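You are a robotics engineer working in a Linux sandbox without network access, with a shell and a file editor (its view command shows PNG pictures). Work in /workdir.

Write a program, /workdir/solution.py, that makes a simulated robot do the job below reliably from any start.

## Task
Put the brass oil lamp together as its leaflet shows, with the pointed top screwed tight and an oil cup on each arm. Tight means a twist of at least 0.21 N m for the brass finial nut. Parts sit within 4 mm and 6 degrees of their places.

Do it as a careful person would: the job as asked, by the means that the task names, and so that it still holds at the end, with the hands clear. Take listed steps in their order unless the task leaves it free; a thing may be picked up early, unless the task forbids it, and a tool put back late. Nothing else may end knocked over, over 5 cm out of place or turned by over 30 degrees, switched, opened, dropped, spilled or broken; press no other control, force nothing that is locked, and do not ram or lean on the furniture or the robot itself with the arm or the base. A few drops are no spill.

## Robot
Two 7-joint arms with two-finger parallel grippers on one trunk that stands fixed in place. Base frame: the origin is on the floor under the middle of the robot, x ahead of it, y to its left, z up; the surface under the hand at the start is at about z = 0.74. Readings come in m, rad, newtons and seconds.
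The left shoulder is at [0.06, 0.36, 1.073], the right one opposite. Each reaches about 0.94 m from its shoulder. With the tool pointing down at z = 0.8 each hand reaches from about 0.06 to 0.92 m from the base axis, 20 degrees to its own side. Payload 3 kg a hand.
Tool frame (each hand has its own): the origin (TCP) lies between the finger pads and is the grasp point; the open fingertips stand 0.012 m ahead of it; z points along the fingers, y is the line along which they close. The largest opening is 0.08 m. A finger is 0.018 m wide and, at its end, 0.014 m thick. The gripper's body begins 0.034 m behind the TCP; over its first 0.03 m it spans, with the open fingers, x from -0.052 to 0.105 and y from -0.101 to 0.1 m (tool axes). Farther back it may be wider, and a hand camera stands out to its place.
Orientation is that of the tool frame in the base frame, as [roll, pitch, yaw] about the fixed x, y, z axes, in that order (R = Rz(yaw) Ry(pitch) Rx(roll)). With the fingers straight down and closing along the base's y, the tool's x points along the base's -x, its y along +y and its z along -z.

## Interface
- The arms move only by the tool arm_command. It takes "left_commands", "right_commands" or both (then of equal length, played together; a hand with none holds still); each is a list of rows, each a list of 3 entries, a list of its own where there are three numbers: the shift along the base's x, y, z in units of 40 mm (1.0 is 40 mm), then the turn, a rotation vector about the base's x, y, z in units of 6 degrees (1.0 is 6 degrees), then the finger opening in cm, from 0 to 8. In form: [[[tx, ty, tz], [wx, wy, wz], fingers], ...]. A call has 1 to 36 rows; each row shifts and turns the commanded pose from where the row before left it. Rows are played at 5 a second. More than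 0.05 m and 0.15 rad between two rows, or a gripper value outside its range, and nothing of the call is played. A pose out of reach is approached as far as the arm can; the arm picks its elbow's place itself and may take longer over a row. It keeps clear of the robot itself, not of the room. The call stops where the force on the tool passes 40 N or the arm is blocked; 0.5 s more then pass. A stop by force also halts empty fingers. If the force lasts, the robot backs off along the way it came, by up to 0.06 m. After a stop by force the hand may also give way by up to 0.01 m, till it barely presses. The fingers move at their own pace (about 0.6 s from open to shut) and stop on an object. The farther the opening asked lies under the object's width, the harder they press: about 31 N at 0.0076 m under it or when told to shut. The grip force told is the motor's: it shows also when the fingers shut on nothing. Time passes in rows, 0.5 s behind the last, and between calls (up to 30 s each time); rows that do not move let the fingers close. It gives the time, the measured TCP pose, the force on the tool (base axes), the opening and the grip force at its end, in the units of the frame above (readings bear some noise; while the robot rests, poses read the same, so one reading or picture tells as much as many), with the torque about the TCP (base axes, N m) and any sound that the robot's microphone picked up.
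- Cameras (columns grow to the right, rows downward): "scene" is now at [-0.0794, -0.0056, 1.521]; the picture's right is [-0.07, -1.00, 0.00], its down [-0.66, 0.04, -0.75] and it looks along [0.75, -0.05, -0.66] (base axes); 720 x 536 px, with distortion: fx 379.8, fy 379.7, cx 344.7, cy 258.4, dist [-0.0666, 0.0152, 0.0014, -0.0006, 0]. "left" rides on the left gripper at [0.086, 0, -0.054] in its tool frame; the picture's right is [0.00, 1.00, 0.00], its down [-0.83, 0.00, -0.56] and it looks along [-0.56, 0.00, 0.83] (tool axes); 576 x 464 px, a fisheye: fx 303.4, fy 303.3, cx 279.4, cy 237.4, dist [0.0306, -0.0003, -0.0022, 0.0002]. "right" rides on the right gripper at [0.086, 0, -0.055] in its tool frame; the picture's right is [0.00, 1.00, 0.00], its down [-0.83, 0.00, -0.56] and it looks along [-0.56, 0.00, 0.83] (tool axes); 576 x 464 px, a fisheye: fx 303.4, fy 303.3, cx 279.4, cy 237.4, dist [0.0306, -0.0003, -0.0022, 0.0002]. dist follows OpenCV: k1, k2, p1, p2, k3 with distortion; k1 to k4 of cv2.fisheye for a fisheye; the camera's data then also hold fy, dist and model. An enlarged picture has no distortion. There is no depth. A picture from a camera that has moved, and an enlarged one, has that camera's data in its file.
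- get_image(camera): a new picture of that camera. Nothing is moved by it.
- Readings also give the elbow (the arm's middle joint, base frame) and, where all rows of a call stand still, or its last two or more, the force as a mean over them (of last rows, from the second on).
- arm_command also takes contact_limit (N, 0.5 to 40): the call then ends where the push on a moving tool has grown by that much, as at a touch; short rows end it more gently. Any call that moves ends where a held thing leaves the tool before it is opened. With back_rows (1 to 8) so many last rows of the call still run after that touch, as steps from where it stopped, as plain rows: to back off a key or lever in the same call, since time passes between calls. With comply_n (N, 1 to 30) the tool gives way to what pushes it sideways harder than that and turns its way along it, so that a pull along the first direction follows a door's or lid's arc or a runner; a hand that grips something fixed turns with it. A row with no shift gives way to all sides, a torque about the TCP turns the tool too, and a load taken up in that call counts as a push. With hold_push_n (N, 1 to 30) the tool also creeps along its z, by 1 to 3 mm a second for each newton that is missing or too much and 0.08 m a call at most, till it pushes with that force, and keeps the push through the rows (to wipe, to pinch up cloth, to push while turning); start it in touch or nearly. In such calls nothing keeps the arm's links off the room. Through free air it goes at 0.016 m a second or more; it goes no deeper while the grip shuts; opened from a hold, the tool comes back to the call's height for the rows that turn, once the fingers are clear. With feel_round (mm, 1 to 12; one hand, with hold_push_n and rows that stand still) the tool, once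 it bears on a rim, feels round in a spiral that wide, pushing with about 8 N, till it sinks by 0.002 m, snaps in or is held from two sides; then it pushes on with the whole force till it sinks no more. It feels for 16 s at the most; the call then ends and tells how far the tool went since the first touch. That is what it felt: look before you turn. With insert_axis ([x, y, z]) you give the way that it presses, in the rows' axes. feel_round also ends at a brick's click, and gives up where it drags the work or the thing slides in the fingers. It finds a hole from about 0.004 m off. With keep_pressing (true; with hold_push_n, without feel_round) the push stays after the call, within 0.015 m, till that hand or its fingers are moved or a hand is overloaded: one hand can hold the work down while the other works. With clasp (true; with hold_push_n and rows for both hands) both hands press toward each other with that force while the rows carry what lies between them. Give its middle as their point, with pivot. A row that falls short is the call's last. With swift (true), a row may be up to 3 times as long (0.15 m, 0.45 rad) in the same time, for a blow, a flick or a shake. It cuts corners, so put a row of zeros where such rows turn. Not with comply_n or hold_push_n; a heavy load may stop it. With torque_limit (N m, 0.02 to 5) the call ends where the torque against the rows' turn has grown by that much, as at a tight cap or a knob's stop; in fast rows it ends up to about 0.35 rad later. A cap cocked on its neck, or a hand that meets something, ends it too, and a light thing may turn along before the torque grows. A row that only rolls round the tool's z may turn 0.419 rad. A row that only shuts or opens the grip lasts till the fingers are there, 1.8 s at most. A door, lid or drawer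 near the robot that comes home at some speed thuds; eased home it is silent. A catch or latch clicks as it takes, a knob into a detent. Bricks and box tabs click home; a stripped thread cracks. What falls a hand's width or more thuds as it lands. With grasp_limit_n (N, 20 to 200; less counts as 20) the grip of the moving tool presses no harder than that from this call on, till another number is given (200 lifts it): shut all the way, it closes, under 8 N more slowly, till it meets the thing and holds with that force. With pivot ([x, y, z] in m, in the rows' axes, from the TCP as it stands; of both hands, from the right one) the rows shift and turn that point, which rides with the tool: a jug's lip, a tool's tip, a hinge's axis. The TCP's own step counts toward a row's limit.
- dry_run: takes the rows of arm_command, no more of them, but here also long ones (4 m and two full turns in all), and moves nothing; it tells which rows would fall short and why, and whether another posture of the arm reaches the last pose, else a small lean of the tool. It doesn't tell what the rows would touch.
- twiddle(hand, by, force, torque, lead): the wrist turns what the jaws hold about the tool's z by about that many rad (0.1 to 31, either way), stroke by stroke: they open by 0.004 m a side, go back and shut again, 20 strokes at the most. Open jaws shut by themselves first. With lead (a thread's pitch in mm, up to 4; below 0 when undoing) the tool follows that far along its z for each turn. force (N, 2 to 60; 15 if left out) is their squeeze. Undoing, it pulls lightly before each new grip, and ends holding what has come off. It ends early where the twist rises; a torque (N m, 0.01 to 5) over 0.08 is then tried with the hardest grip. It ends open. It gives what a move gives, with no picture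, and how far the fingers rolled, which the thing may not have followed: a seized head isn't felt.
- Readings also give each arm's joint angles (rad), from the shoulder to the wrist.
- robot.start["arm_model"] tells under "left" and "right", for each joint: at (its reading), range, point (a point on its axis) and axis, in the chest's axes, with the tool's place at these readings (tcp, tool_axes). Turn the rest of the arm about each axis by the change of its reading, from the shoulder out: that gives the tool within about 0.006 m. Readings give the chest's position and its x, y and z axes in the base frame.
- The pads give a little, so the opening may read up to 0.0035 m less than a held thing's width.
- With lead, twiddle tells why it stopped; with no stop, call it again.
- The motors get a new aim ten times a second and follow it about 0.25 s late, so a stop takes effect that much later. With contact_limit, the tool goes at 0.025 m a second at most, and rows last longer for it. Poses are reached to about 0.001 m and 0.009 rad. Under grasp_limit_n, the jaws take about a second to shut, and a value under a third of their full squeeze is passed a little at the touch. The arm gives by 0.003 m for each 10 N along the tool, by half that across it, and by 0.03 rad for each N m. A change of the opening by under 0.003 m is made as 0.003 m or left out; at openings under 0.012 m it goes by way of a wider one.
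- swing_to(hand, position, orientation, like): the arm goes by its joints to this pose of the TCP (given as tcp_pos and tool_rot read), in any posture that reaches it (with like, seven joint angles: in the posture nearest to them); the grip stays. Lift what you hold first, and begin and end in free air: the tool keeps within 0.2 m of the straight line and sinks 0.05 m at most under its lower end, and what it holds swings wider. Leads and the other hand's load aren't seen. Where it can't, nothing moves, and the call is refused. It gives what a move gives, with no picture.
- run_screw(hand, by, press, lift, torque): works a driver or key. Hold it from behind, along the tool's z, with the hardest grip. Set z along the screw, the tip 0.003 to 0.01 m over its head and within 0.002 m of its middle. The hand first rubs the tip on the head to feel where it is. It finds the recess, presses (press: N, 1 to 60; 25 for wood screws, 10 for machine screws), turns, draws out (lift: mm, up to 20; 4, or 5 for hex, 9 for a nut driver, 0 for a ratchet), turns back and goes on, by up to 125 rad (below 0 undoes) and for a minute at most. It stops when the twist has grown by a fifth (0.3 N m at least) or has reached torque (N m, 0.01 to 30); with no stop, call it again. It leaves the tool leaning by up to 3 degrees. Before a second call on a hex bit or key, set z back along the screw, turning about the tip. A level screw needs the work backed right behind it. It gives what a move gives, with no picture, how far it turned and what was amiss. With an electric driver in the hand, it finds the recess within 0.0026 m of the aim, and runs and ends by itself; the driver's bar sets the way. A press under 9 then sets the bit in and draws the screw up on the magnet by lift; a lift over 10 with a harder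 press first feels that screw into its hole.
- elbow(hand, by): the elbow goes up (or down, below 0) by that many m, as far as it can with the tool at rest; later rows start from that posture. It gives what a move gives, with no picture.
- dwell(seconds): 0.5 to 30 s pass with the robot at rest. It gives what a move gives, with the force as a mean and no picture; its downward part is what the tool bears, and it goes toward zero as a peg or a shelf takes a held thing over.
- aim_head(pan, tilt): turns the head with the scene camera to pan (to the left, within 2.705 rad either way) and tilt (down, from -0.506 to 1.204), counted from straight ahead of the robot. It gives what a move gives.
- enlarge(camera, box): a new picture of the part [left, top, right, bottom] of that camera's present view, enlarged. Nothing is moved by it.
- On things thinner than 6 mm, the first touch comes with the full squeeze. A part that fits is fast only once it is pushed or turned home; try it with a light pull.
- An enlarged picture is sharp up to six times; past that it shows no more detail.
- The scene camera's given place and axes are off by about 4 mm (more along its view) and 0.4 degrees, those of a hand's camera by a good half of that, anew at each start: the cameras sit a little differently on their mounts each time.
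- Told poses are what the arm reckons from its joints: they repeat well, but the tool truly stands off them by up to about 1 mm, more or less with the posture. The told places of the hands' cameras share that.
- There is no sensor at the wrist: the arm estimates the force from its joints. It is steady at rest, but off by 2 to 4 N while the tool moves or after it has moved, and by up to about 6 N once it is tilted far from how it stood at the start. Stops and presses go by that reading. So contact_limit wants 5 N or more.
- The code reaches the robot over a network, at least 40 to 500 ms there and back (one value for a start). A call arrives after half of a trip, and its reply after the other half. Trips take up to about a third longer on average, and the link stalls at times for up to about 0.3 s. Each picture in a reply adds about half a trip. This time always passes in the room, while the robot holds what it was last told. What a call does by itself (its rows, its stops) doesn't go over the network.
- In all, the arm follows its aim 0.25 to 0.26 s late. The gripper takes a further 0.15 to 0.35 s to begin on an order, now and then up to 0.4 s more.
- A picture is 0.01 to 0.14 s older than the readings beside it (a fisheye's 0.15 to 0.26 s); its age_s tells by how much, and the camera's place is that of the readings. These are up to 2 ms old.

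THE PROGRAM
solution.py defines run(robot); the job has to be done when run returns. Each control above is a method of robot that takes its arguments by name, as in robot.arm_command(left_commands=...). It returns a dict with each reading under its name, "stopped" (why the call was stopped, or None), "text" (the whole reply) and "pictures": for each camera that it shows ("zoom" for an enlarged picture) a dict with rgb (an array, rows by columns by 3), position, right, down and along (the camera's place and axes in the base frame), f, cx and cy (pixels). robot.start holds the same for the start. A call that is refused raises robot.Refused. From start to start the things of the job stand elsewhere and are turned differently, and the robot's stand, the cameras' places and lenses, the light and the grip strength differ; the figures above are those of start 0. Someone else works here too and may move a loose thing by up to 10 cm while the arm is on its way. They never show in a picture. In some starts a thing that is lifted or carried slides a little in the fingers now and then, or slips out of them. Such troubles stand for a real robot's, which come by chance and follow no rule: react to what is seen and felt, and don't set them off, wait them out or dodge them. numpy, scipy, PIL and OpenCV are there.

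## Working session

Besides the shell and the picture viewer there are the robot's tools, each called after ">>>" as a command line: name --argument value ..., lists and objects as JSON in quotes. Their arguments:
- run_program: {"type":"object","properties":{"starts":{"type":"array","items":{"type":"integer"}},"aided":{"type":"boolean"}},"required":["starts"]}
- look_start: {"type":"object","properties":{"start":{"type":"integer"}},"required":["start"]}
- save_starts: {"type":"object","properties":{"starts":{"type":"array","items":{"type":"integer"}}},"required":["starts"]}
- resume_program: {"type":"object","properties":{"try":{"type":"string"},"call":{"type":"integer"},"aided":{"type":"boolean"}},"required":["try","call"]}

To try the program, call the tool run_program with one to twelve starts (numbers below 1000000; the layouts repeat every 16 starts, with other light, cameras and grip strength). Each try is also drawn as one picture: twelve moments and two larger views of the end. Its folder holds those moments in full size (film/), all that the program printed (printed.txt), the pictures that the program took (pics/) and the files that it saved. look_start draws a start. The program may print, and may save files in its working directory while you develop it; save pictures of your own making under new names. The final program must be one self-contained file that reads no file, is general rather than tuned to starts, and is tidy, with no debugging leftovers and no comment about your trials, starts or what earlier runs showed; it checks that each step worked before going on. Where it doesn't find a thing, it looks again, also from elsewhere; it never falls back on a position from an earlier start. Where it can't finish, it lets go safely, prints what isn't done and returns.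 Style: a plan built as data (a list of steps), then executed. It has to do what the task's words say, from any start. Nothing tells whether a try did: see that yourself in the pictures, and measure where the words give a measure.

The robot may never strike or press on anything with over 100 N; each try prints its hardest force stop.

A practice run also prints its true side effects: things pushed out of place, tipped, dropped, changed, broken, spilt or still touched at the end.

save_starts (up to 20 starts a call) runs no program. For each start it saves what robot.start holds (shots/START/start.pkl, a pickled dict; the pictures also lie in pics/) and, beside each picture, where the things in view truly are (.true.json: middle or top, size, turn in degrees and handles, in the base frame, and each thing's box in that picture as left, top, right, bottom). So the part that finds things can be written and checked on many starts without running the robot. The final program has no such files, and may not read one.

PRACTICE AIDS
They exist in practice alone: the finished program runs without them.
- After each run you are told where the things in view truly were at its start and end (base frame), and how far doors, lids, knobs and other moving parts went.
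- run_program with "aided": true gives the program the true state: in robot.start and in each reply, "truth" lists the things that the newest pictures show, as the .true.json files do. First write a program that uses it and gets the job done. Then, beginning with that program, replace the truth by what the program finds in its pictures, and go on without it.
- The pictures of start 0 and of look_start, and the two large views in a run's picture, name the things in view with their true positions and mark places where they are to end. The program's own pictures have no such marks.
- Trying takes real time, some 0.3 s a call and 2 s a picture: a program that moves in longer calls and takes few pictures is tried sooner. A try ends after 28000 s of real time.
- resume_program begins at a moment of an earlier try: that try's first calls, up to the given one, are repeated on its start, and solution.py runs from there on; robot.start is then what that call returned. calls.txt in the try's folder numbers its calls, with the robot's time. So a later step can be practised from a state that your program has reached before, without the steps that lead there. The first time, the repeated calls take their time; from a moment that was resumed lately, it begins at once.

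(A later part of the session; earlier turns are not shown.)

View /workdir/w/a.png

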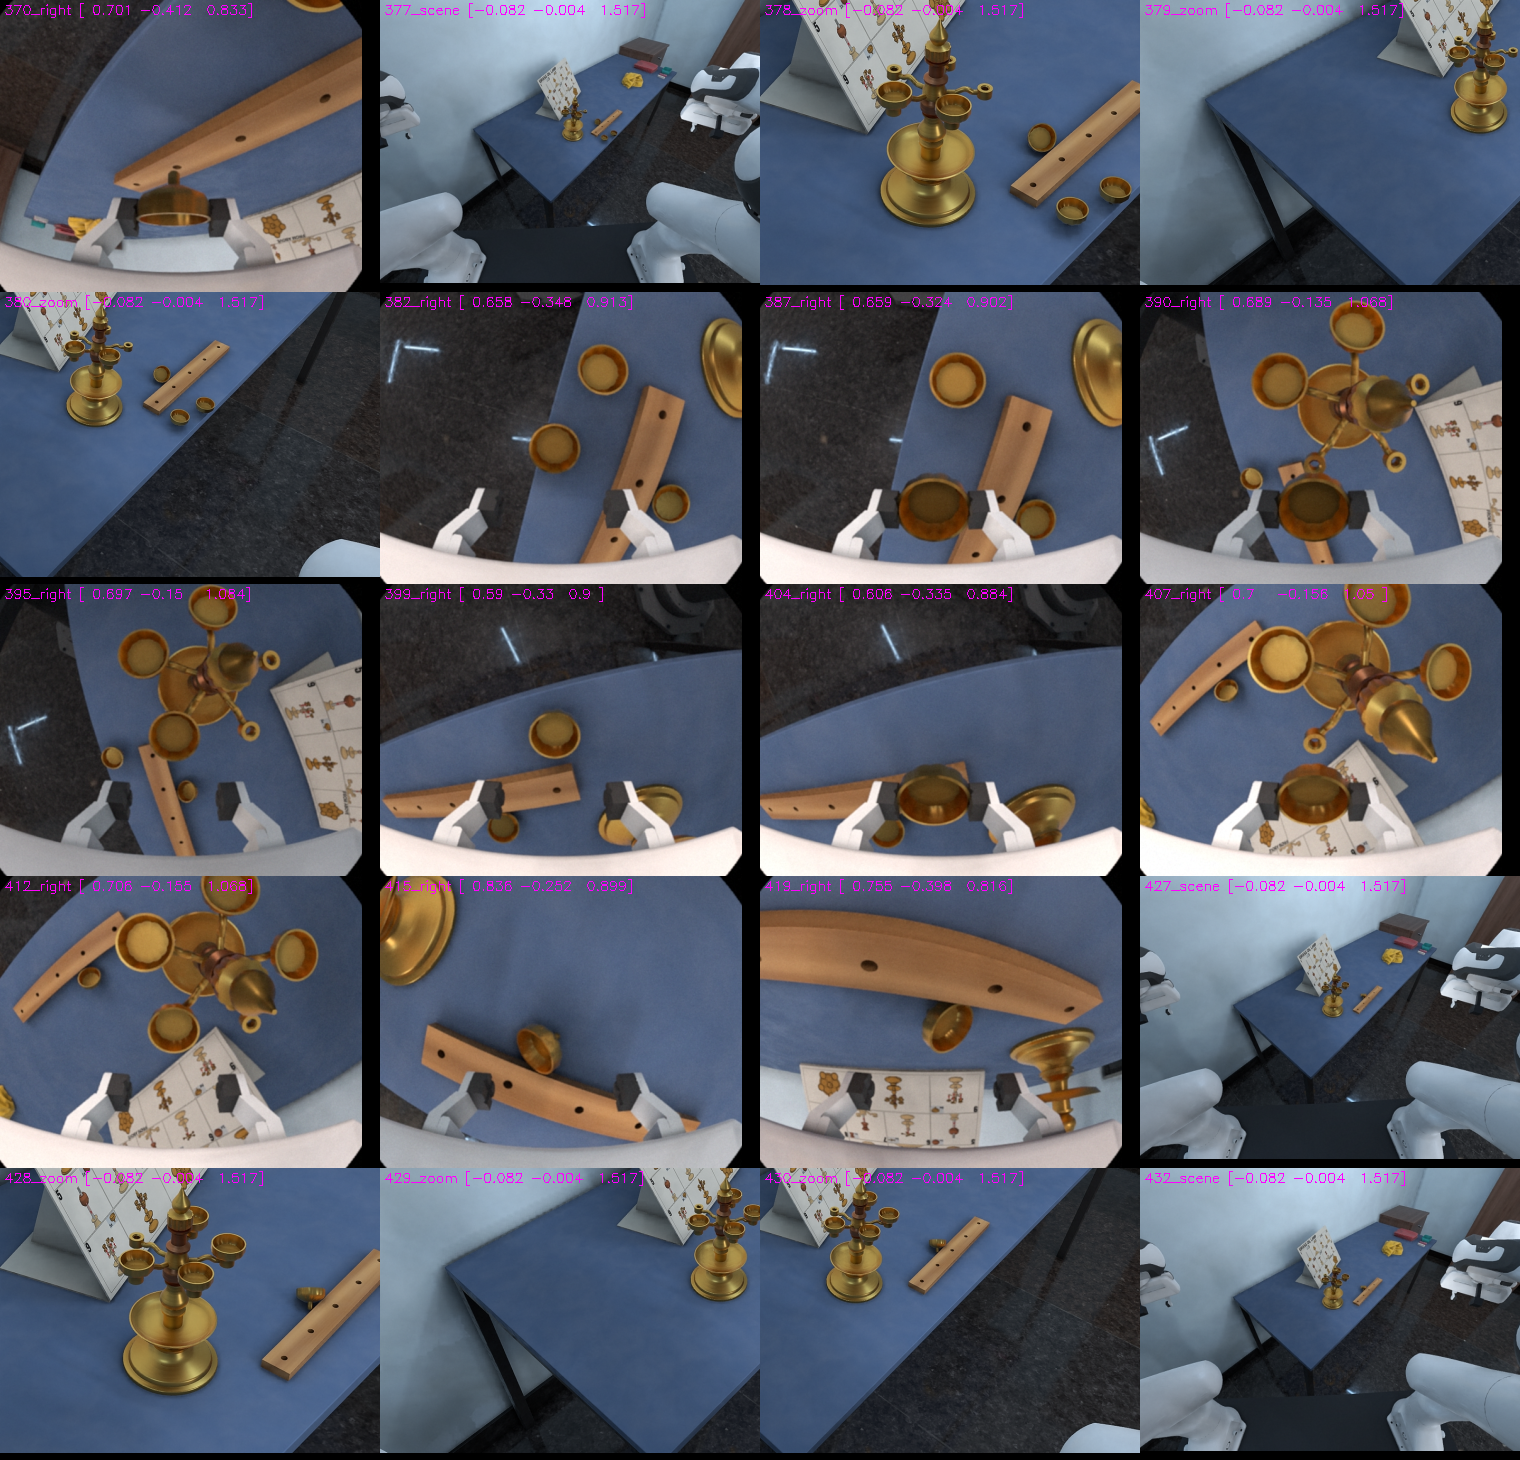

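```bash
cd /workdir && cat w/src/30_vision*
```

```text
# ------------------------------------------------------------------ pictures

TABLE_COLOUR = np.array([0.55, 0.70, 1.0])


def sample(image, pixels):
    """An image's values on a two-dimensional array of pixels, zero outside it."""
    return cv2.remap(image, np.float32(pixels), None, cv2.INTER_LINEAR)


class View:
    """A picture with its camera. The camera's axes are right, down and along the view."""

    def __init__(self, rgb, camera, focal, centre, model=None, dist=None):
        self.rgb, self.camera = np.asarray(rgb, np.float32), camera
        self.focal, self.centre = np.array(focal, float), np.array(centre, float)
        self.model, self.dist = model, dist
        self.cover = Shape([])      # the hand that bears the camera

    @classmethod
    def of(cls, picture):
        axes = rot(rotvec(np.c_[picture["right"], picture["down"], picture["along"]]))
        return cls(picture["rgb"], frame(picture["position"], axes),
                   (picture["f"], picture.get("fy", picture["f"])), (picture["cx"], picture["cy"]),
                   picture.get("model"), picture.get("dist"))

    @property
    def eye(self):
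        return self.camera[:3, 3]

    @property
    def size(self):
        return np.array(self.rgb.shape[1::-1])

    def project(self, points):
        local = (points - self.eye) @ self.camera[:3, :3]
        flat, depth = local[..., :2], local[..., 2:]
        if self.model == "fisheye":
            angle = np.arctan2(length(flat)[..., None], depth)
            flat = unit(flat) * angle * np.polyval([*self.dist[3::-1], 1], angle ** 2)
        else:
            flat = flat / np.maximum(depth, 1e-3)
            if self.dist is not None:
                square = np.sum(flat ** 2, -1, keepdims=True)
                k1, k2, p1, p2 = self.dist[:4]
                skew = 2 * (flat @ [p2, p1])[..., None]
                flat = flat * (1 + k1 * square + k2 * square ** 2 + skew) + square * [p2, p1]
        return flat * self.focal + self.centre

    def ground(self, z):
        """For each pixel, about where its ray meets a level plane."""
        flat = (np.stack(np.meshgrid(*map(np.arange, self.size)), -1) - self.centre) / self.focal
        radius = length(flat)[..., None]
        if self.dist is not None:
            radius = radius / (1 + self.dist[0] * radius ** 2 + self.dist[1] * radius ** 4)
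        angle = radius if self.model == "fisheye" else np.arctan(radius)
        rays = np.dstack([unit(flat) * np.sin(angle), np.cos(angle)]) @ self.camera[:3, :3].T
        return self.eye + rays * (z - self.eye[2]) / np.minimum(rays[..., 2:], -1e-3)

    def shows(self, pixels):
        return np.all((pixels > 3) & (pixels < self.size - 4), -1)

    def pixel_size(self, point):
        """About how many metres a pixel spans at a point."""
        return length(point - self.eye) / self.focal[0]

    def table_top(self, masks):
        """The mask of the table with all that stands on it."""
        table = cv2.morphologyEx(np.uint8(masks["table"] > 0.5), cv2.MORPH_OPEN, np.ones((5, 5)))
        patches, _ = cv2.findContours(table, cv2.RETR_EXTERNAL, cv2.CHAIN_APPROX_SIMPLE)
        top = np.zeros_like(table)
        if patches:
            cv2.fillConvexPoly(top, cv2.convexHull(max(patches, key=cv2.contourArea)), 1)
        return top > 0

    def silhouette(self, shape, margin=5 * MM):
        """The mask of a placed shape."""
        mask = np.zeros(self.rgb.shape[:2], np.uint8)
        points = shape.surface
        for (column, row), pixel in zip(self.project(points), self.pixel_size(points)):
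            if abs(column) + abs(row) < 1e4:
                cv2.circle(mask, (round(column), round(row)), round(margin / pixel), 1, -1)
        return mask > 0

    def table_colour(self):
        """The table's colour in this picture, or None if too little of the table is seen."""
        spots = grid(np.arange(0.56, 0.9, 0.01), np.arange(-0.4, 0.3, 0.01), [TABLE_Z])
        colours = sample(self.rgb, self.project(spots[None]))[0]
        colours = colours[colours.min(1) > 12]
        if len(colours) < 300:
            return None
        blueness = colours[:, 2] / colours[:, 0]
        return np.median(colours[blueness >= np.median(blueness)], 0)

    def balance(self, table_colour):
        """Take out the colour cast and the exposure, judging by the table."""
        self.rgb = cv2.GaussianBlur(self.rgb * np.float32(TABLE_COLOUR / table_colour), (0, 0), 0.6)
        return self


def tints(rgb):
    """Yellowness and redness of balanced colours."""
    red, green, blue = np.moveaxis(rgb, -1, 0)
    return (green - blue) / (green + blue + 0.1), (red - green) / (red + green + 0.1)


def ramp(value, low, high):
    return np.clip((value - low) / (high - low), 0, 1)


def mount_error(view, tool, gap):
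    """How far a hand's camera sits off its told place, by the seams of the dark finger pads."""
    corner = np.array([10.2, 8.8, -5.6]) * MM + Y * gap / 2
    seam = corner + np.vstack([spread(Z * 14 * MM, MM), spread(X * -15 * MM, MM)])
    grey = cv2.GaussianBlur(view.rgb.sum(2), (0, 0), 1)

    def brightness(points, errors):
        both_fingers = np.vstack([points, points * [1, -1, 1]])
        pixels = view.project(carry(tool, both_fingers - errors[:, None]))
        return sample(grey, pixels)

    best = np.zeros(3)
    for step in (1.4 * MM, 0.3 * MM, 0.06 * MM):
        errors, across = best + grid(*[np.arange(-7, 8)] * 3) * step, Y * max(step, 0.4 * MM)
        contrast = brightness(seam + across, errors) - brightness(seam - across, errors)
        best = errors[np.sqrt(np.maximum(contrast, 0)).mean(1).argmax()]
    return best


# ------------------------------------------------------------------ fitting shapes to pictures

def visible_edges(view, shape, cover, spacing):
    """A shape's edge points in sight, their outward directions in the picture, and which of
    them lie on its outline."""
    rows = []
    for piece, at in shape.pieces:
        if piece.metal != "steel":
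            edges = piece.edges(carry(inverse(at), view.eye), spacing)
            rows.append(np.c_[carry(at, edges[:, :3]), edges[:, 3:6] @ at[:3, :3].T,
                              edges[:, 6:9] @ at[:3, :3].T, edges[:, 9]])
    rows = np.vstack(rows)
    rows = rows[view.shows(view.project(rows[:, :3]))]
    rows = rows[~(shape + cover + view.cover).blocks(rows[:, :3] + 0.3 * MM * rows[:, 6:9], view.eye)]
    points, tangents, normals = rows[:, :3], rows[:, 3:6], rows[:, 6:9]
    pixels = view.project(points)
    outward = unit(view.project(points + 0.1 * MM * tangents) - pixels)[:, ::-1] * [1, -1]
    outward[np.sum(outward * (view.project(points + 0.1 * MM * normals) - pixels), 1) < 0] *= -1
    behind = view.eye + 10 * (points + 1.5 * MM * normals - view.eye)
    return points, outward, (rows[:, 9] > 0) & ~(shape + cover).blocks(behind, view.eye)


def find_edges(view, pixels, outward, outline, reach):
    """For each pixel, how far outward the likeliest edge lies within reach, and how clear it is."""
    steps = np.arange(-np.ceil(reach) - 3, np.ceil(reach) + 3.1, 0.5)
    lines = pixels[:, None] + steps[:, None] * outward[:, None]
    along = (outward[:, ::-1] * [1, -1])[:, None]
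    colours = sum(sample(view.rgb, lines + k * along) for k in (-1.5, 0, 1.5)) / 3
    change = (colours[:, 7:-3] - colours[:, 3:-7]) / (colours.mean((1, 2), keepdims=True) + 0.1)
    warmth = sum(tints(colours))
    metal_ends = ramp(warmth[:, :-10] - warmth[:, 10:], 0.03, 0.2) * ramp(warmth[:, :-10], -0.05, 0.1)
    strength = np.hypot(change.mean(2), 2 * (change[..., 0] - change[..., 2]))
    strength *= np.where(outline[:, None], metal_ends, 1)
    steps, rows = steps[5:-5], np.arange(len(pixels))
    left, middle, right = strength[:, :-2], strength[:, 1:-1], strength[:, 2:]
    peaks = np.where((middle >= left) & (middle >= right), middle, 0)
    best = np.argmax(np.sqrt(peaks) * np.exp(-0.5 * (steps[1:-1] / reach) ** 2), 1)
    fraction = ((right - left) / np.maximum(2 * middle - left - right, 1e-6))[rows, best]
    return steps[1:-1][best] + 0.25 * np.clip(fraction, -1, 1), ramp(peaks[rows, best], 0.08, 0.3)


def fit(view, shape, pose, slack, cover=Shape([]), axes=None, reach=5 * MM, creases=0):
    """Move a shape until its edges meet those of the picture; returns its pose and its support.

    slack tells how far it may well be off: in mm along, then in degrees about the given axes.
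    creases is the weight of inner edges; at 1 all edges count alike, whatever their colours.
    """
    axes = frame(pose[:3, 3]) if axes is None else axes
    slack = np.array(slack, float) * np.repeat([MM, DEG], 3)
    pixel = view.pixel_size(pose[:3, 3])

    def motion(amounts):
        return axes @ frame(amounts[:3] * slack[:3], rot(amounts[3:] * slack[3:])) @ inverse(axes)

    amounts = np.zeros(6)
    for turn, share in enumerate((1, 1, 0.7, 0.5, 0.35, 0.25, 0.2, 0.2)):
        if turn % 3 == 0:
            points, outward, outline = visible_edges(view, shape.placed(motion(amounts) @ pose),
                                                     cover, min(5 * pixel, 3 * MM))
            points = carry(inverse(motion(amounts)), points)
            if outline.sum() < 10:
                return pose, 0.0
        pixels = view.project(carry(motion(amounts), points))
        span = max(2.5, share * reach / pixel)
        offsets, clarity = find_edges(view, pixels, outward, outline & (creases < 1), span)
        slopes = np.stack([np.sum((view.project(carry(motion(amounts + nudge), points)) - pixels)
                                  * outward, 1) / 0.01 for nudge in 0.01 * np.eye(6)], 1)
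        trust = np.where(outline, 1, max(creases, 0.35 * (1 - share)))
        step = np.zeros(6)
        for scale in (span, span / 2, span / 3):
            weights = 0.25 * trust * clarity / (1 + ((offsets - slopes @ step) / scale) ** 2) ** 2
            step = np.linalg.solve(slopes.T * weights @ slopes + np.eye(6),
                                   slopes.T * weights @ offsets - amounts)
        amounts += step
    agreement = clarity * np.exp(-0.5 * (offsets / max(1.0, 0.6 * MM / pixel)) ** 2)
    return motion(amounts) @ pose, np.average(agreement, weights=trust)


def rod_offset(view, tip, across, cover):
    """How far the rod stands off its supposed place across the line of sight; None if unseen."""
    axis = tip - spread(Z * 0.09, 2 * MM, 2)
    for side in (-1, 1):
        flank = axis + side * 1.5 * ROD.radius * across
        axis = axis[view.shows(view.project(flank)) & ~(cover + view.cover).blocks(flank, view.eye)]
    if len(axis) < 8:
        return None
    offsets = np.arange(-110, 111) * 0.1 * MM
    colours = sample(view.rgb, view.project(axis[:, None] + offsets[:, None] * across))
    change = length(colours[:, 8:] - colours[:, :-8]) / (colours.mean((1, 2))[:, None] + 0.1)
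    edge, width = np.sqrt(change).mean(0), round(2 * ROD.radius / (0.1 * MM))
    best = np.argmax(edge[width:] * edge[:-width])
    offset, contrast = offsets[best + 4 + width // 2], np.sqrt(edge[best] * edge[best + width])
    return offset if contrast > 1.3 * np.median(edge) and abs(offset) < 2.4 * MM else None


# ------------------------------------------------------------------ finding things on the table

def materials(view):
    """For each pixel, how much it looks like brass, copper, any metal or wood, and the table."""
    yellowness, redness = tints(view.rgb)
    warm = ramp(yellowness + redness, -0.05, 0.08) * ramp(view.rgb.sum(2), 0.2, 0.4)
    return {"brass": warm * ramp(yellowness - redness, 0.03, 0.09),
            "copper": warm * ramp(redness - yellowness, -0.02, 0.03),
            "warm": ramp(yellowness + redness, 0.08, 0.2),
            "table": ramp(yellowness + redness, -0.16, -0.22) * ramp(view.rgb.sum(2), 0.5, 0.9)}


def within_work_area(points):
    return (points[..., 0] > 0.25) & (length(points[..., :2]) < 1.16) & (np.abs(points[..., 1]) < 0.7)


def slide_into_place(view, mask, shape, pose, radius):
    """The pose and quality of the best match to a mask of a shape slid about on the table."""
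    points, outward, outline = visible_edges(view, shape.placed(pose), Shape([]), 4 * MM)
    if outline.sum() < 10:
        return pose, 0.0
    steps = np.arange(-radius, radius, 3 * MM)
    shifts = grid(steps, steps, [0])
    pixels = view.project(points[outline] + shifts[:, None])
    margin = outward[outline] * max(1.5, 2.5 * MM / view.pixel_size(pose[:3, 3]))
    quality = np.mean(sample(mask, pixels - margin) * (1 - sample(mask, pixels + margin)), 1)
    return shifted(pose, shifts[quality.argmax()]), quality.max()


def likeness(view, masks, kind, pose, cover):
    """How well a part's metal and shading (bright on top, dark in the bore) show in the picture."""
    skin = kind.body.skin
    points, normals = carry(pose, skin[:, :3]), skin[:, 3:] @ pose[:3, :3].T
    facing = np.maximum(np.sum(normals * unit(view.eye - points), 1), 0)
    seen = (facing > 0) & view.shows(view.project(points))
    seen[seen] = ~(kind.placed(pose) + cover + view.cover).blocks((points + 0.3 * MM * normals)[seen],
                                                                  view.eye)
    if facing[seen].sum() < 0.25 * facing.sum():
        return 0.0
    in_bore = (length(skin[:, :2]) < 5 * MM) & (np.sum(skin[:, :2] * skin[:, 3:5], 1) < 0)
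    shade = np.where(in_bore, 0, 0.55 + 0.45 * normals[:, 2] ** 3)[seen]
    pixels = view.project(points[seen])[None]
    scatter = np.cov(shade, sample(view.rgb, pixels)[0, :, :2].mean(1), aweights=facing[seen])
    correlation = scatter[0, 1] / np.sqrt(scatter[0, 0] * scatter[1, 1] + 1e-9)
    filled = np.average(sample(masks[kind.metal], pixels)[0], weights=facing[seen])
    return np.sqrt(filled * ramp(correlation, -0.3, 0.75))


def fit_resting(view, guess, cover):
    """The pose and support of a guessed part, fitted to the picture as it rests on the table."""
    lying = abs(guess.pose[2, 2]) < 0.99
    rise = 1.5 if guess.kind is CUP else 0.2 + 0.6 * lying
    slack = (6, 6, rise, 0, 0, 12 * (lying or guess.kind.symmetry > 0))
    return fit(view, guess.kind, guess.pose, slack, cover, frame(guess.middle), 3 * MM)


def settle(view, masks, guess, cover):
    """A guessed part fitted to the picture, and rated by its outline and its looks."""
    pose, support = fit_resting(view, guess, cover)
    return Thing(guess.kind, pose, support * likeness(view, masks, guess.kind, pose, cover))


def identify(view, masks, spot, kinds, cover):
    """The part that best explains the metal seen about a spot on the table, if any."""
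    def merit(thing):
        return thing.support * (1 if thing.as_laid_out else 0.85)

    things = []
    for first, last in ((0, 1), (1, None)):
        guesses = []
        for kind, rest in ((kind, rest) for kind in kinds for rest in kind.rests[first:last]):
            yaws = (range(0, 72, 9) if kind.symmetry else
                    range(0, 360, 24) if abs(rest[2, 2]) < 0.99 else [0])
            matches = [slide_into_place(view, masks[kind.metal], kind, pose, 0.016 + kind.radius / 4)
                       for pose in frame(spot, about(Z, np.array(yaws) * DEG)) @ rest]
            guesses += sorted((Thing(kind, *match) for match in matches), key=merit)[-2:]
        things += [settle(view, masks, guess, cover) for guess in sorted(guesses, key=merit)[-6:]
                   if guess.support > 0.4]
        if any(thing.support > 0.68 for thing in things):
            break
    return max((thing for thing in things if thing.support > 0.42), key=merit, default=None)


def find_again(view, masks, thing):
    """A known part fitted to the picture near where it was, by its outline alone; or None."""
    guess, quality = slide_into_place(view, masks[thing.kind.metal], thing.kind, thing.pose, 0.024)
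    pose, support = fit_resting(view, Thing(thing.kind, guess), Shape([]))
    convincing = quality > 0.55 and support > (0.5 if quality < 0.75 else 0.38)
    return Thing(thing.kind, pose, quality * support) if convincing else None


def pick_out(view, masks, kind, spot, cover):
    """A part of one kind about a spot, found by its edges alone: it may have fallen, lean on
    something or mirror the table."""
    pixel, ray = view.pixel_size(spot), (view.eye - spot) / (view.eye - spot)[2]
    steps = np.arange(-0.024, 0.025, 1.5 * MM)
    shifts, guesses, things = grid(steps, steps, [0]), [], []
    for rest, rise in itertools.product(kind.rests, (0, 7 * MM, 14 * MM)):
        yaws = np.arange(0, 72 if kind.symmetry else 360 if abs(rest[2, 2]) < 0.99 else 1, 9) * DEG
        for pose in frame([*spot[:2], TABLE_Z + rise], about(Z, yaws)) @ rest:
            points, outward, _ = visible_edges(view, kind.placed(pose), cover, 3 * MM)
            if len(points) > 20:
                pixels, margin = view.project(points + shifts[:, None]), outward * max(MM / pixel, 1.2)
                inner, outer = sample(view.rgb, pixels - margin), sample(view.rgb, pixels + margin)
                quality = ramp(length(outer - inner) / (length(outer + inner) + 0.3), 0.03, 0.15).mean(1)
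                guesses.append(Thing(kind, shifted(pose, shifts[quality.argmax()]), quality.max()))

    def clearance(thing):
        return thing.shape.surface[:, 2].min() - TABLE_Z

    def merit(thing):
        return thing.support - 0.1 * (clearance(thing) > 4 * MM)

    for guess in sorted(guesses, key=merit)[-8:]:
        thing = Thing(kind, *fit(view, kind, guess.pose, (4, 4, 2, 8, 8, 8), cover,
                                 frame(guess.middle), 3 * MM, creases=1))
        if thing.support > 0.62 and likeness(view, masks, kind, thing.pose, cover) > 0.6:
            thing.pose = shifted(thing.pose, ray * max(-2 * MM - clearance(thing), 0))
            things.append(thing)
    return max(things, key=merit, default=None)


def detect(view, known, area, wanted):
    """The parts on the table within an area, the known aside; a wanted kind is looked for harder."""
    masks, ground = materials(view), view.ground(TABLE_Z + 15 * MM)
    metal = np.uint8((masks["brass"] + masks["copper"] > 0.6) & view.table_top(masks))
    metal = cv2.morphologyEx(metal, cv2.MORPH_CLOSE, np.ones((3, 3)))
    girth = cv2.distanceTransform(metal, cv2.DIST_L2, 5) * view.pixel_size(ground) * area(ground)
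    for thing in known:
        girth[view.silhouette(thing.shape)] = 0
    found = []
    while girth.max() > 5.5 * MM:
        seed = np.unravel_index(girth.argmax(), girth.shape)
        spot, size = ground[seed], girth[seed]
        apart = length(ground - spot) - size
        girth[apart < 10 * MM] = 0
        if masks["table"][apart < 40 * MM].mean() < 0.15:
            continue
        metal = max(("brass", "copper"), key=lambda name: masks[name][apart < 0].sum())
        kinds = [kind for kind in KINDS if kind.metal == metal and kind.radius + 8 * MM > size]
        cover = combined(thing for thing in known + found if length(thing.middle - spot) < 0.3)
        thing = identify(view, masks, [*spot[:2], TABLE_Z], kinds, cover)
        sure = thing and (thing.as_laid_out if thing.kind is wanted else thing.support > 0.55)
        if wanted in kinds and not sure:
            thing = pick_out(view, masks, wanted, spot, cover) or thing
        if thing:
            inside = view.silhouette(thing.shape)
            around = view.silhouette(thing.shape, 12 * MM) & ~inside
            girth[inside] = 0
            whole = view.shows(view.project(thing.shape.surface)).mean() > 0.85
            if whole and (masks["table"] + masks["warm"])[around].mean() > 0.5:
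                found.append(thing)
    return found


def wall_behind(table):
    """Points on the wall, which runs along the far long edge of a table given by its points."""
    corners = cv2.boxPoints(cv2.minAreaRect(np.float32(table[:, :2])))
    edges = sorted(zip(corners, np.roll(corners, 1, 0)), key=lambda edge: length(edge[1] - edge[0]))
    start, end = max(edges[2:], key=lambda edge: abs(np.linalg.det(edge)))
    steps = grid(np.arange(-2, 3, 0.025), np.arange(TABLE_Z, 1.45, 0.025))
    points = np.c_[start + steps[:, :1] * unit(end - start), steps[:, 1]]
    return points[length(points[:, :2]) < 1.2]


def furniture(view, things):
    """The spots where nothing fixed stands on the table, and points on all that is fixed."""
    masks = materials(view)
    top = view.table_top(masks)
    other = (masks["table"] < 0.5) & ~view.silhouette(combined(things), 8 * MM)
    spots = grid(np.arange(0.25, 1.2, 0.0125), np.arange(-0.7, 0.7, 0.0125), [TABLE_Z])
    spots = spots[within_work_area(spots)]

    def covers(mask, points):
        solid = cv2.morphologyEx(np.float32(mask), cv2.MORPH_OPEN, np.ones((5, 5)))
        return sample(solid, view.project(points)) > 0.5

    # What is wooden lies flat; what is pale is taken to be as tall as the picture allows.
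    taken = covers(other & top, spots[None])[0]
    columns = spots + np.arange(0, 0.3, 0.02)[:, None, None] * Z
    tall = np.logical_and.accumulate(covers(masks["table"] < 0.5, columns))
    tall &= covers(other & top & (masks["warm"] < 0.5), spots[None])
    inner = cKDTree(spots[~tall[0]]).query(spots)[0] > 0.02
    return (spots[covers(top, spots[None])[0] & ~taken],
            np.vstack([spots[taken & ~inner] + 14 * MM * Z, columns[tall & ~inner],
                       wall_behind(view.ground(TABLE_Z)[top])]))
```

```bash
cd /workdir && cat w/src/40_arm* w/rail.py; sed -n '/^def /,$p' w/src/20_shapes.py | sed -n '1,400p' | tail -175
```

```text
# ------------------------------------------------------------------ stances and the arm's model
#
# A stance is (x, y, z, yaw, tilt): the point midway between the pads, with the fingers closing
# along a level line. Tilted, they point toward yaw and the camera hangs under the hand.

PAD = Z * 3 * MM
UPPER_ARM, FOREARM, WRIST = 2, 4, 5     # the joints that roll the first two and bend the third


def stances_at(point, yaw, tilt):
    point = np.asarray(point, float)
    return np.stack(np.broadcast_arrays(point[..., 0], point[..., 1], point[..., 2], yaw, tilt), -1)


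def tool_at(stance):
    axes = about(Z, stance[..., 3]) @ about(Y, -stance[..., 4]) @ np.diag([-1, 1, -1])
    return frame(stance[..., :3] - axes @ PAD, axes)


def moved(stance, by):
    return stances_at(stance[..., :3] + by, stance[..., 3], stance[..., 4])


def at_height(stance, z):
    return moved(stance, np.asarray(z - stance[..., 2])[..., None] * Z)


def backed_off(stance, distance=0.065):
    return moved(stance, -distance * tool_at(stance)[..., :3, 2])


def bringing(tool_point, target, yaw, tilt):
    """The stances that bring a point of the tool frame to a target."""
    stance = stances_at(target, yaw, tilt)
    return moved(stance, tool_at(stance)[..., :3, :3] @ (PAD - tool_point))


def upright_tilt(held):
    """The tilt at which a part with this pose in the tool frame stands upright."""
    return np.arctan2(-held[..., 0, 2], -held[..., 2, 2])


def subdivide(path, pace, descent):
    """A path's stances in steps of at most pace, and of at most descent downward."""
    steps = [path[:1]]
    for start, leg in zip(path, np.diff(path, axis=0)):
        count = np.ceil(max(length(leg[:3]) / pace, -leg[2] / descent, length(leg[3:]) / (3.3 * pace)))
        steps.append(start + np.outer(np.arange(1, count + 1) / max(count, 1), leg))
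    return np.vstack(steps)


class Arm:
    """The kinematics of one arm, in the base frame."""

    LINK_RADII = np.array([0.06, 0.055, 0.06, 0.06, 0.07, 0.08, 0.05, 0.05, 0.05])

    def __init__(self, model, chest):
        self.home, self.limits = np.array(model["at"]), np.array(model["range"])
        self.points, self.axes = carry(chest, model["point"]), model["axis"] @ chest[:3, :3].T
        self.home_tool = chest @ frame(model["tcp"], rot(rotvec(np.transpose(model["tool_axes"]))))
        self.shoulder, elbow, wrist = self.points[[1, 3, 5]]
        self.span = length(elbow - self.shoulder) + length(wrist - elbow)
        self.stretched = self.home[3] - length(between(elbow - self.shoulder, wrist - elbow))
        self.inward = -np.sign(self.shoulder[1])
        self.mid_yaw = (np.arctan2(-self.home_tool[0, 1], self.home_tool[1, 1])
                        - self.bearing(self.home_tool[:3, 3])
                        + self.axes[6, 2] * (self.limits[6].mean() - self.home[6]))

    def bearing(self, point):
        return np.arctan2(point[..., 1] - self.shoulder[1], point[..., 0] - self.shoulder[0])

    def distance(self, point):
        return length(point[..., :2] - self.shoulder[:2])

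    def winding(self, stance):
        """How far the hand is turned from the middle of its range."""
        return wrap(stance[..., 3] - self.bearing(stance) - self.mid_yaw)

    def unwound(self, stance):
        """The same stance, with its yaw counted as the wrist has to turn for it."""
        yaw = self.bearing(stance) + self.mid_yaw + self.winding(stance)
        return stances_at(stance, yaw, stance[..., 4])

    def stance_of(self, tool):
        return self.unwound(stances_at(carry(tool, PAD), np.arctan2(-tool[0, 1], tool[1, 1]),
                                       np.arctan2(-tool[2, 0], -tool[2, 2])))

    def forward(self, joints):
        """The tool's poses, and the points and axes of the joints, for rows of joint angles."""
        pose, points, axes = frame(np.zeros((len(joints), 3))), [], []
        for point, axis, angle in zip(self.points, self.axes, (joints - self.home).T):
            points.append(carry(pose, point))
            axes.append(pose[:, :3, :3] @ axis)
            turn = about(axis, angle)
            pose = pose @ frame(point - turn @ point, turn)
        return pose @ self.home_tool, np.stack(points, 1), np.stack(axes, 1)

    def solve(self, stances):
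        """Joint angles with the elbow up for each stance, and whether they reach it."""
        start, stances = self.stance_of(self.home_tool), self.unwound(stances)
        joints = np.tile(self.home, (len(stances), 1))
        for turn in range(1, 29):
            if turn <= 12:
                goal = tool_at(start + (stances - start) * turn / 12)
            tool, points, axes = self.forward(joints)
            error = np.c_[goal[:, :3, 3] - tool[:, :3, 3],
                          0.15 * np.cross(tool[:, :3, :3], goal[:, :3, :3], axis=1).sum(2)]
            slopes = np.dstack([np.cross(axes, tool[:, None, :3, 3] - points), 0.3 * axes])
            wish = -joints * [0, 0, 0.4, 0, 0, 0, 0] * (turn < 20)
            rest = error - np.einsum("njk,nj->nk", slopes, wish)
            step = wish + (slopes @ np.linalg.solve(slopes.swapaxes(1, 2) @ slopes + 3e-4 * np.eye(6),
                                                    rest[..., None]))[..., 0]
            step /= np.maximum(1, np.abs(step).max(1, keepdims=True) / 0.4)
            joints = np.clip(joints + step, *self.limits.T)
            joints[:, 3] = np.maximum(joints[:, 3], self.stretched + 0.08)
        return joints, length(error) < 0.7 * MM

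    def links(self, joints):
        """The centres of the spheres that stand for the arm's links, the wrist's first."""
        tool, points, axes = self.forward(joints)
        elbow, wrist = points[:, 3], points[:, 5]
        return np.stack([wrist, wrist + 0.075 * self.inward * axes[:, 5]]
                        + [wrist + (elbow - wrist) * share for share in (0.2, 0.45, 0.7, 1)]
                        + [carry(tool, Z * z) for z in (-0.14, -0.2, -0.26)], 1)

    def posture(self, stances):
        """How strained the arm is at each stance (infinite out of reach), and its links' spheres."""
        joints, reached = self.solve(stances)
        spheres, leeway = self.links(joints), np.abs(joints[..., None] - self.limits).min(2)
        strain = (2 * np.sum(ramp(leeway, 0.4, 0) ** 2, 1) + ramp(np.abs(joints[:, FOREARM]), 0.3, 1.5)
                  + 3 * ramp(length(spheres[:, 0] - self.shoulder), self.span - 0.04, self.span) ** 2
                  + 0.3 * (joints[:, 6] - self.limits[6].mean() / 2) ** 2)
        reached &= (leeway.min(1) > 0.04) & (np.abs(self.winding(stances)) < 174 * DEG)
        return np.where(reached, strain, np.inf), spheres

    def assess(self, stances, obstacles, gap, load=Shape([])):
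        """For stances in any array shape: the strain, and the room left round arm, hand and load."""
        flat, hand = stances.reshape(-1, 5), hand_shape(gap)
        strain, spheres = self.posture(flat)
        tools, carried = tool_at(flat), load.surface
        room = np.minimum(obstacles.query(spheres)[0], spheres[..., 2] - TABLE_Z) - self.LINK_RADII
        room = np.minimum(room.min(1) - 0.01, 0.04)
        for index in np.flatnonzero(np.isfinite(strain) & (room > 0)):
            near = obstacles.data[obstacles.query_ball_point(carry(tools[index], Z * -0.06), 0.15)]
            room[index] = hand.distance(carry(inverse(tools[index]), near)).min(initial=room[index])
            beside_load = obstacles.query(carry(tools[index], carried), distance_upper_bound=0.04)[0]
            room[index] = beside_load.min(initial=room[index])
        heights = carry(tools, hand.surface)[..., 2] - TABLE_Z
        needed = np.where(hand.surface[:, 2] > -0.03, 1.5 * MM, 5 * MM)
        strain[np.any(heights < needed, 1)] = np.inf
        return strain.reshape(stances.shape[:-1]), room.reshape(stances.shape[:-1])

    def cost(self, stances, obstacles, gap, load=Shape([])):
        """How awkward each stance is; infinite where it is out of reach or too tight."""
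        strain, room = self.assess(np.asarray(stances), obstacles, gap, load)
        return np.where(room > 5 * MM, strain + 6 * ramp(room, 0.03, 0) ** 2, np.inf)

from dv import *
for d in sorted(glob.glob('/workdir/runs/%s*'%sys.argv[1])):
    P=load(os.path.basename(d)); last=None
    for i,p in enumerate(P):
        for t in p['state'].get('truth',[]):
            if 'rail' in t['name']:
                c=np.array(t['centre'])
                if last is not None and length(c-last[0])>.002: print(os.path.basename(d),last[1],'->',i,p['tag'],last[0],c,t['yaw'])
                last=c,i
        return np.vstack(rows)


class Box:
    """A box about the origin; its half sizes are given in mm."""

    def __init__(self, *half):
        self.half = np.array(half) * MM
        self.surface = grid(*[(-1, 1)] * 3) * self.half

    def distance(self, points):
        over = np.abs(points) - self.half
        return length(np.maximum(over, 0)) + np.minimum(over.max(-1), 0)

    def blocks(self, points, eye):
        shares = (self.half * [[[1]], [[-1]]] - points) / (eye - points + 1e-12)
        lens = 1 - 15 * MM / length(eye - points)
        return np.maximum(shares.min(0).max(1), 0) < np.minimum(shares.max(0).min(1), lens)


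class Shape:
    """A rigid body made of pieces, each with its pose in the body."""

    def __init__(self, pieces):
        self.pieces = list(pieces)

    def placed(self, pose):
        return Shape((piece, pose @ at) for piece, at in self.pieces)

    def __add__(self, other):
        return Shape(self.pieces + other.pieces)

    @property
    def surface(self):
        return np.vstack([np.zeros((0, 3))] + [carry(at, piece.surface) for piece, at in self.pieces])

    def distance(self, points):
        return np.min([piece.distance(carry(inverse(at), points)) for piece, at in self.pieces], 0)

    def blocks(self, points, eye):
        hidden = np.zeros(len(points), bool)
        for piece, at in self.pieces:
            back = inverse(at)
            hidden[~hidden] = piece.blocks(carry(back, points[~hidden]), carry(back, eye))
        return hidden


class Kind(Shape):
    """One sort of part. Upright, it is gripped with the pads' middle at grip_z mm; they then
    bear on it at bearing_z mm, where it is width mm wide."""

    def __init__(self, name, body, grip_z, width, bearing_z=None, extra=(), symmetry=0,
                 reversible=False):
        super().__init__([(body, frame())] + list(extra))
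        self.name, self.body, self.metal, self.height = name, body, body.metal, body.height
        self.grip_z, self.width, self.bearing_z = grip_z * MM, width * MM, (bearing_z or grip_z) * MM
        widest = body.outline[body.outline[:, 0] == body.radius, 1].mean()
        self.lying_grip_z = np.clip(widest, 13 * MM, self.height - 6 * MM)
        self.symmetry, self.reversible = symmetry, reversible
        self.radius = max(piece.radius + length(at[:2, 3]) for piece, at in self.pieces)
        self.middle = Z * self.height / 2
        self.rests = self._rests(body) if self.radius < 40 * MM else [frame()]

    def _rests(self, body):
        """The poses in which the part can lie on a table at the origin, upright first."""
        rows, columns = np.nonzero(body.field <= 0)
        mass_centre = np.array([0, np.average(rows, weights=columns) * body.CELL + body.corner[1]])
        hull = ConvexHull(np.vstack([body.outline, body.outline * [-1, 1]]))
        rests = [frame()]
        for ends, (across, up, offset) in zip(hull.points[hull.simplices], hull.equations):
            tilt = np.arctan2(abs(across), -up)
            span = np.sort((ends - mass_centre) @ [-up, across])
            steady = span[0] < -1.5 * MM and span[1] > 1.5 * MM
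            repeated = across < -1e-6 or tilt < DEG or (self.reversible and tilt > 91 * DEG)
            if steady and not repeated:
                axes = about(Y, tilt)
                rests.append(frame([-(axes @ self.middle)[0], 0, -offset], axes))
        return rests


def bored(outline, metal="brass", countersunk=False):
    """A turned part with the bore for the rod, which is always countersunk below."""
    top = outline[-1][1]
    mouth = [(6.2, top), (4.5, top - 1.7)] if countersunk else [(4.5, top)]
    return Turned([(4.5, 1.7), (6.2, 0)] + outline + mouth, metal)


def bracket_arms():
    """The five curved arms of the bracket and the sockets at their ends."""
    socket = Turned([(4, 0), (9, 0), (9, 12), (5.7, 12), (4, 10.3)])
    bends = np.array([(15, 0, 6), (27, 0, 6), (38, 0, 11.5), (47, 0, 6), (53, 0, 6)], float)
    arm = [(socket, frame(X * ARM_LENGTH))]
    for start, end in zip(bends, bends[1:]):
        span = length(end - start)
        arm.append((Turned([(0, 0), (3, 0), (3, span), (0, span)], "wire"),
                    frame(start * MM, rot(between(Z, end - start)))))
    return [(piece, spoke @ at) for spoke in SPOKES for piece, at in arm]


ARM_LENGTH = 62 * MM
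SPOKES = frame(axes=about(Z, np.arange(5) * 72 * DEG))
THREAD_PITCH_MM = 1.25
ROD = Turned([(0, 42), (4, 42), (4, 237), (3, 238), (0, 238)], "steel")
FOOT = Kind("foot", Turned([(0, 0), (66, 0), (66, 4), (60, 6), (58, 11), (50, 16.5), (36, 22),
                            (27, 28), (22, 36), (26, 38), (26, 42), (0, 42)]),
            grip_z=215, width=8, extra=[(ROD, frame())])
COLLAR = Kind("bell collar", bored([(23, 0), (23, 4), (14.8, 11.2), (13.8, 14), (12, 26)]),
              grip_z=27, width=27, bearing_z=15)
DISH = Kind("drip dish", bored([(14, 0), (35, 1), (52.3, 4.5), (58, 12), (56.6, 12), (49, 7.5),
                                (35, 4), (12.6, 3), (12.6, 26)]), grip_z=19, width=26)
VASE = Kind("vase stem", bored([(16, 0), (16, 3), (11, 6.7), (14.5, 10.5), (17.3, 14.8), (18.5, 20),
                                (17.6, 24.5), (14.5, 30.5), (11.7, 36), (10.3, 42), (10, 46),
                                (14, 48), (14, 50)]), grip_z=46, width=28, bearing_z=48)
BEAD = Kind("ball bead", bored([(11, 0), (16.3, 6.5), (17, 9), (17, 17), (16.3, 19.5), (11, 26)],
                               "copper", True), grip_z=15, width=34, bearing_z=13.5,
            reversible=True)
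BRACKET = Kind("bracket", bored([(13, 0), (15.5, 4), (15.5, 8), (12.5, 13), (12, 24)]),
               grip_z=22, width=25, extra=bracket_arms(), symmetry=5)
REEL = Kind("reel stem", bored([(15, 0), (15, 3), (9.5, 8), (9.5, 24), (15, 29), (15, 32)],
                               "copper", True), grip_z=27, width=30, reversible=True)
FINIAL = Kind("finial", Turned([(0, 14), (4.2, 14), (4.2, 1.7), (6, 0), (11.5, 0), (14.5, 3.5),
                                (15, 17), (13, 17.5), (7, 21), (10, 25.5), (11.2, 31), (9.5, 35),
                                (5.5, 41), (3.7, 45), (0.4, 52), (0, 52)]), grip_z=18, width=30)
CUP = Kind("oil cup", Turned([(0, 0), (2.2, 0), (3.6, 2), (3.6, 11.6), (7.5, 11.8), (16.5, 17),
                              (20.5, 21), (21, 26), (21.2, 31.5), (19.2, 31.5), (18.5, 23),
                              (16, 19), (0, 19)]), grip_z=29, width=42, bearing_z=26)
KINDS = [FOOT, COLLAR, DISH, VASE, BEAD, BRACKET, REEL, FINIAL, CUP]


def hand_shape(gap):
    """The gripper and its camera in the tool frame, with the fingers a gap apart."""
    def box(centre, half, turn=(0, 0, 0)):
        return Box(*half), frame(np.array(centre) * MM, rot(np.array(turn) * DEG))

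    pieces = [box((0, 0, -47), (21, 101, 13)), box((0, 0, -80), (32, 103, 20)),
              box((-41, 0, -66.5), (11, 16, 18.5)), box((50, 0, -79), (34, 10, 7), (0, -23, 0)),
              box((89.5, 0, -61), (11, 16, 11), (0, -34, 0))]
    for side in (-1, 1):
        inner = side * gap / 2 / MM
        pieces += [box((0, inner + side * 7.25, 3), (9, 7.25, 9)),
                   box((0, inner + side * 17.2, -14.5), (10.5, 3.5, 10.5), (side * 30, 0, 0)),
                   box((0, inner + side * 19, -29), (10.5, 7, 6))]
    return Shape(pieces)


@dataclass(eq=False)
class Thing:
    """A part somewhere in the room, and the share of its outline that was seen there."""

    kind: Kind
    pose: np.ndarray
    support: float = 1.0

    @property
    def middle(self):
        return carry(self.pose, self.kind.middle)

    @property
    def shape(self):
        return self.kind.placed(self.pose)

    @property
    def upright(self):
        return self.pose[2, 2] > np.cos(12 * DEG)

    @property
    def as_laid_out(self):
        """Whether it rests as such a part does unless it has fallen."""
        return self.upright or self.kind is FINIAL


def combined(things):
    return sum((thing.shape for thing in things), Shape([]))
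```

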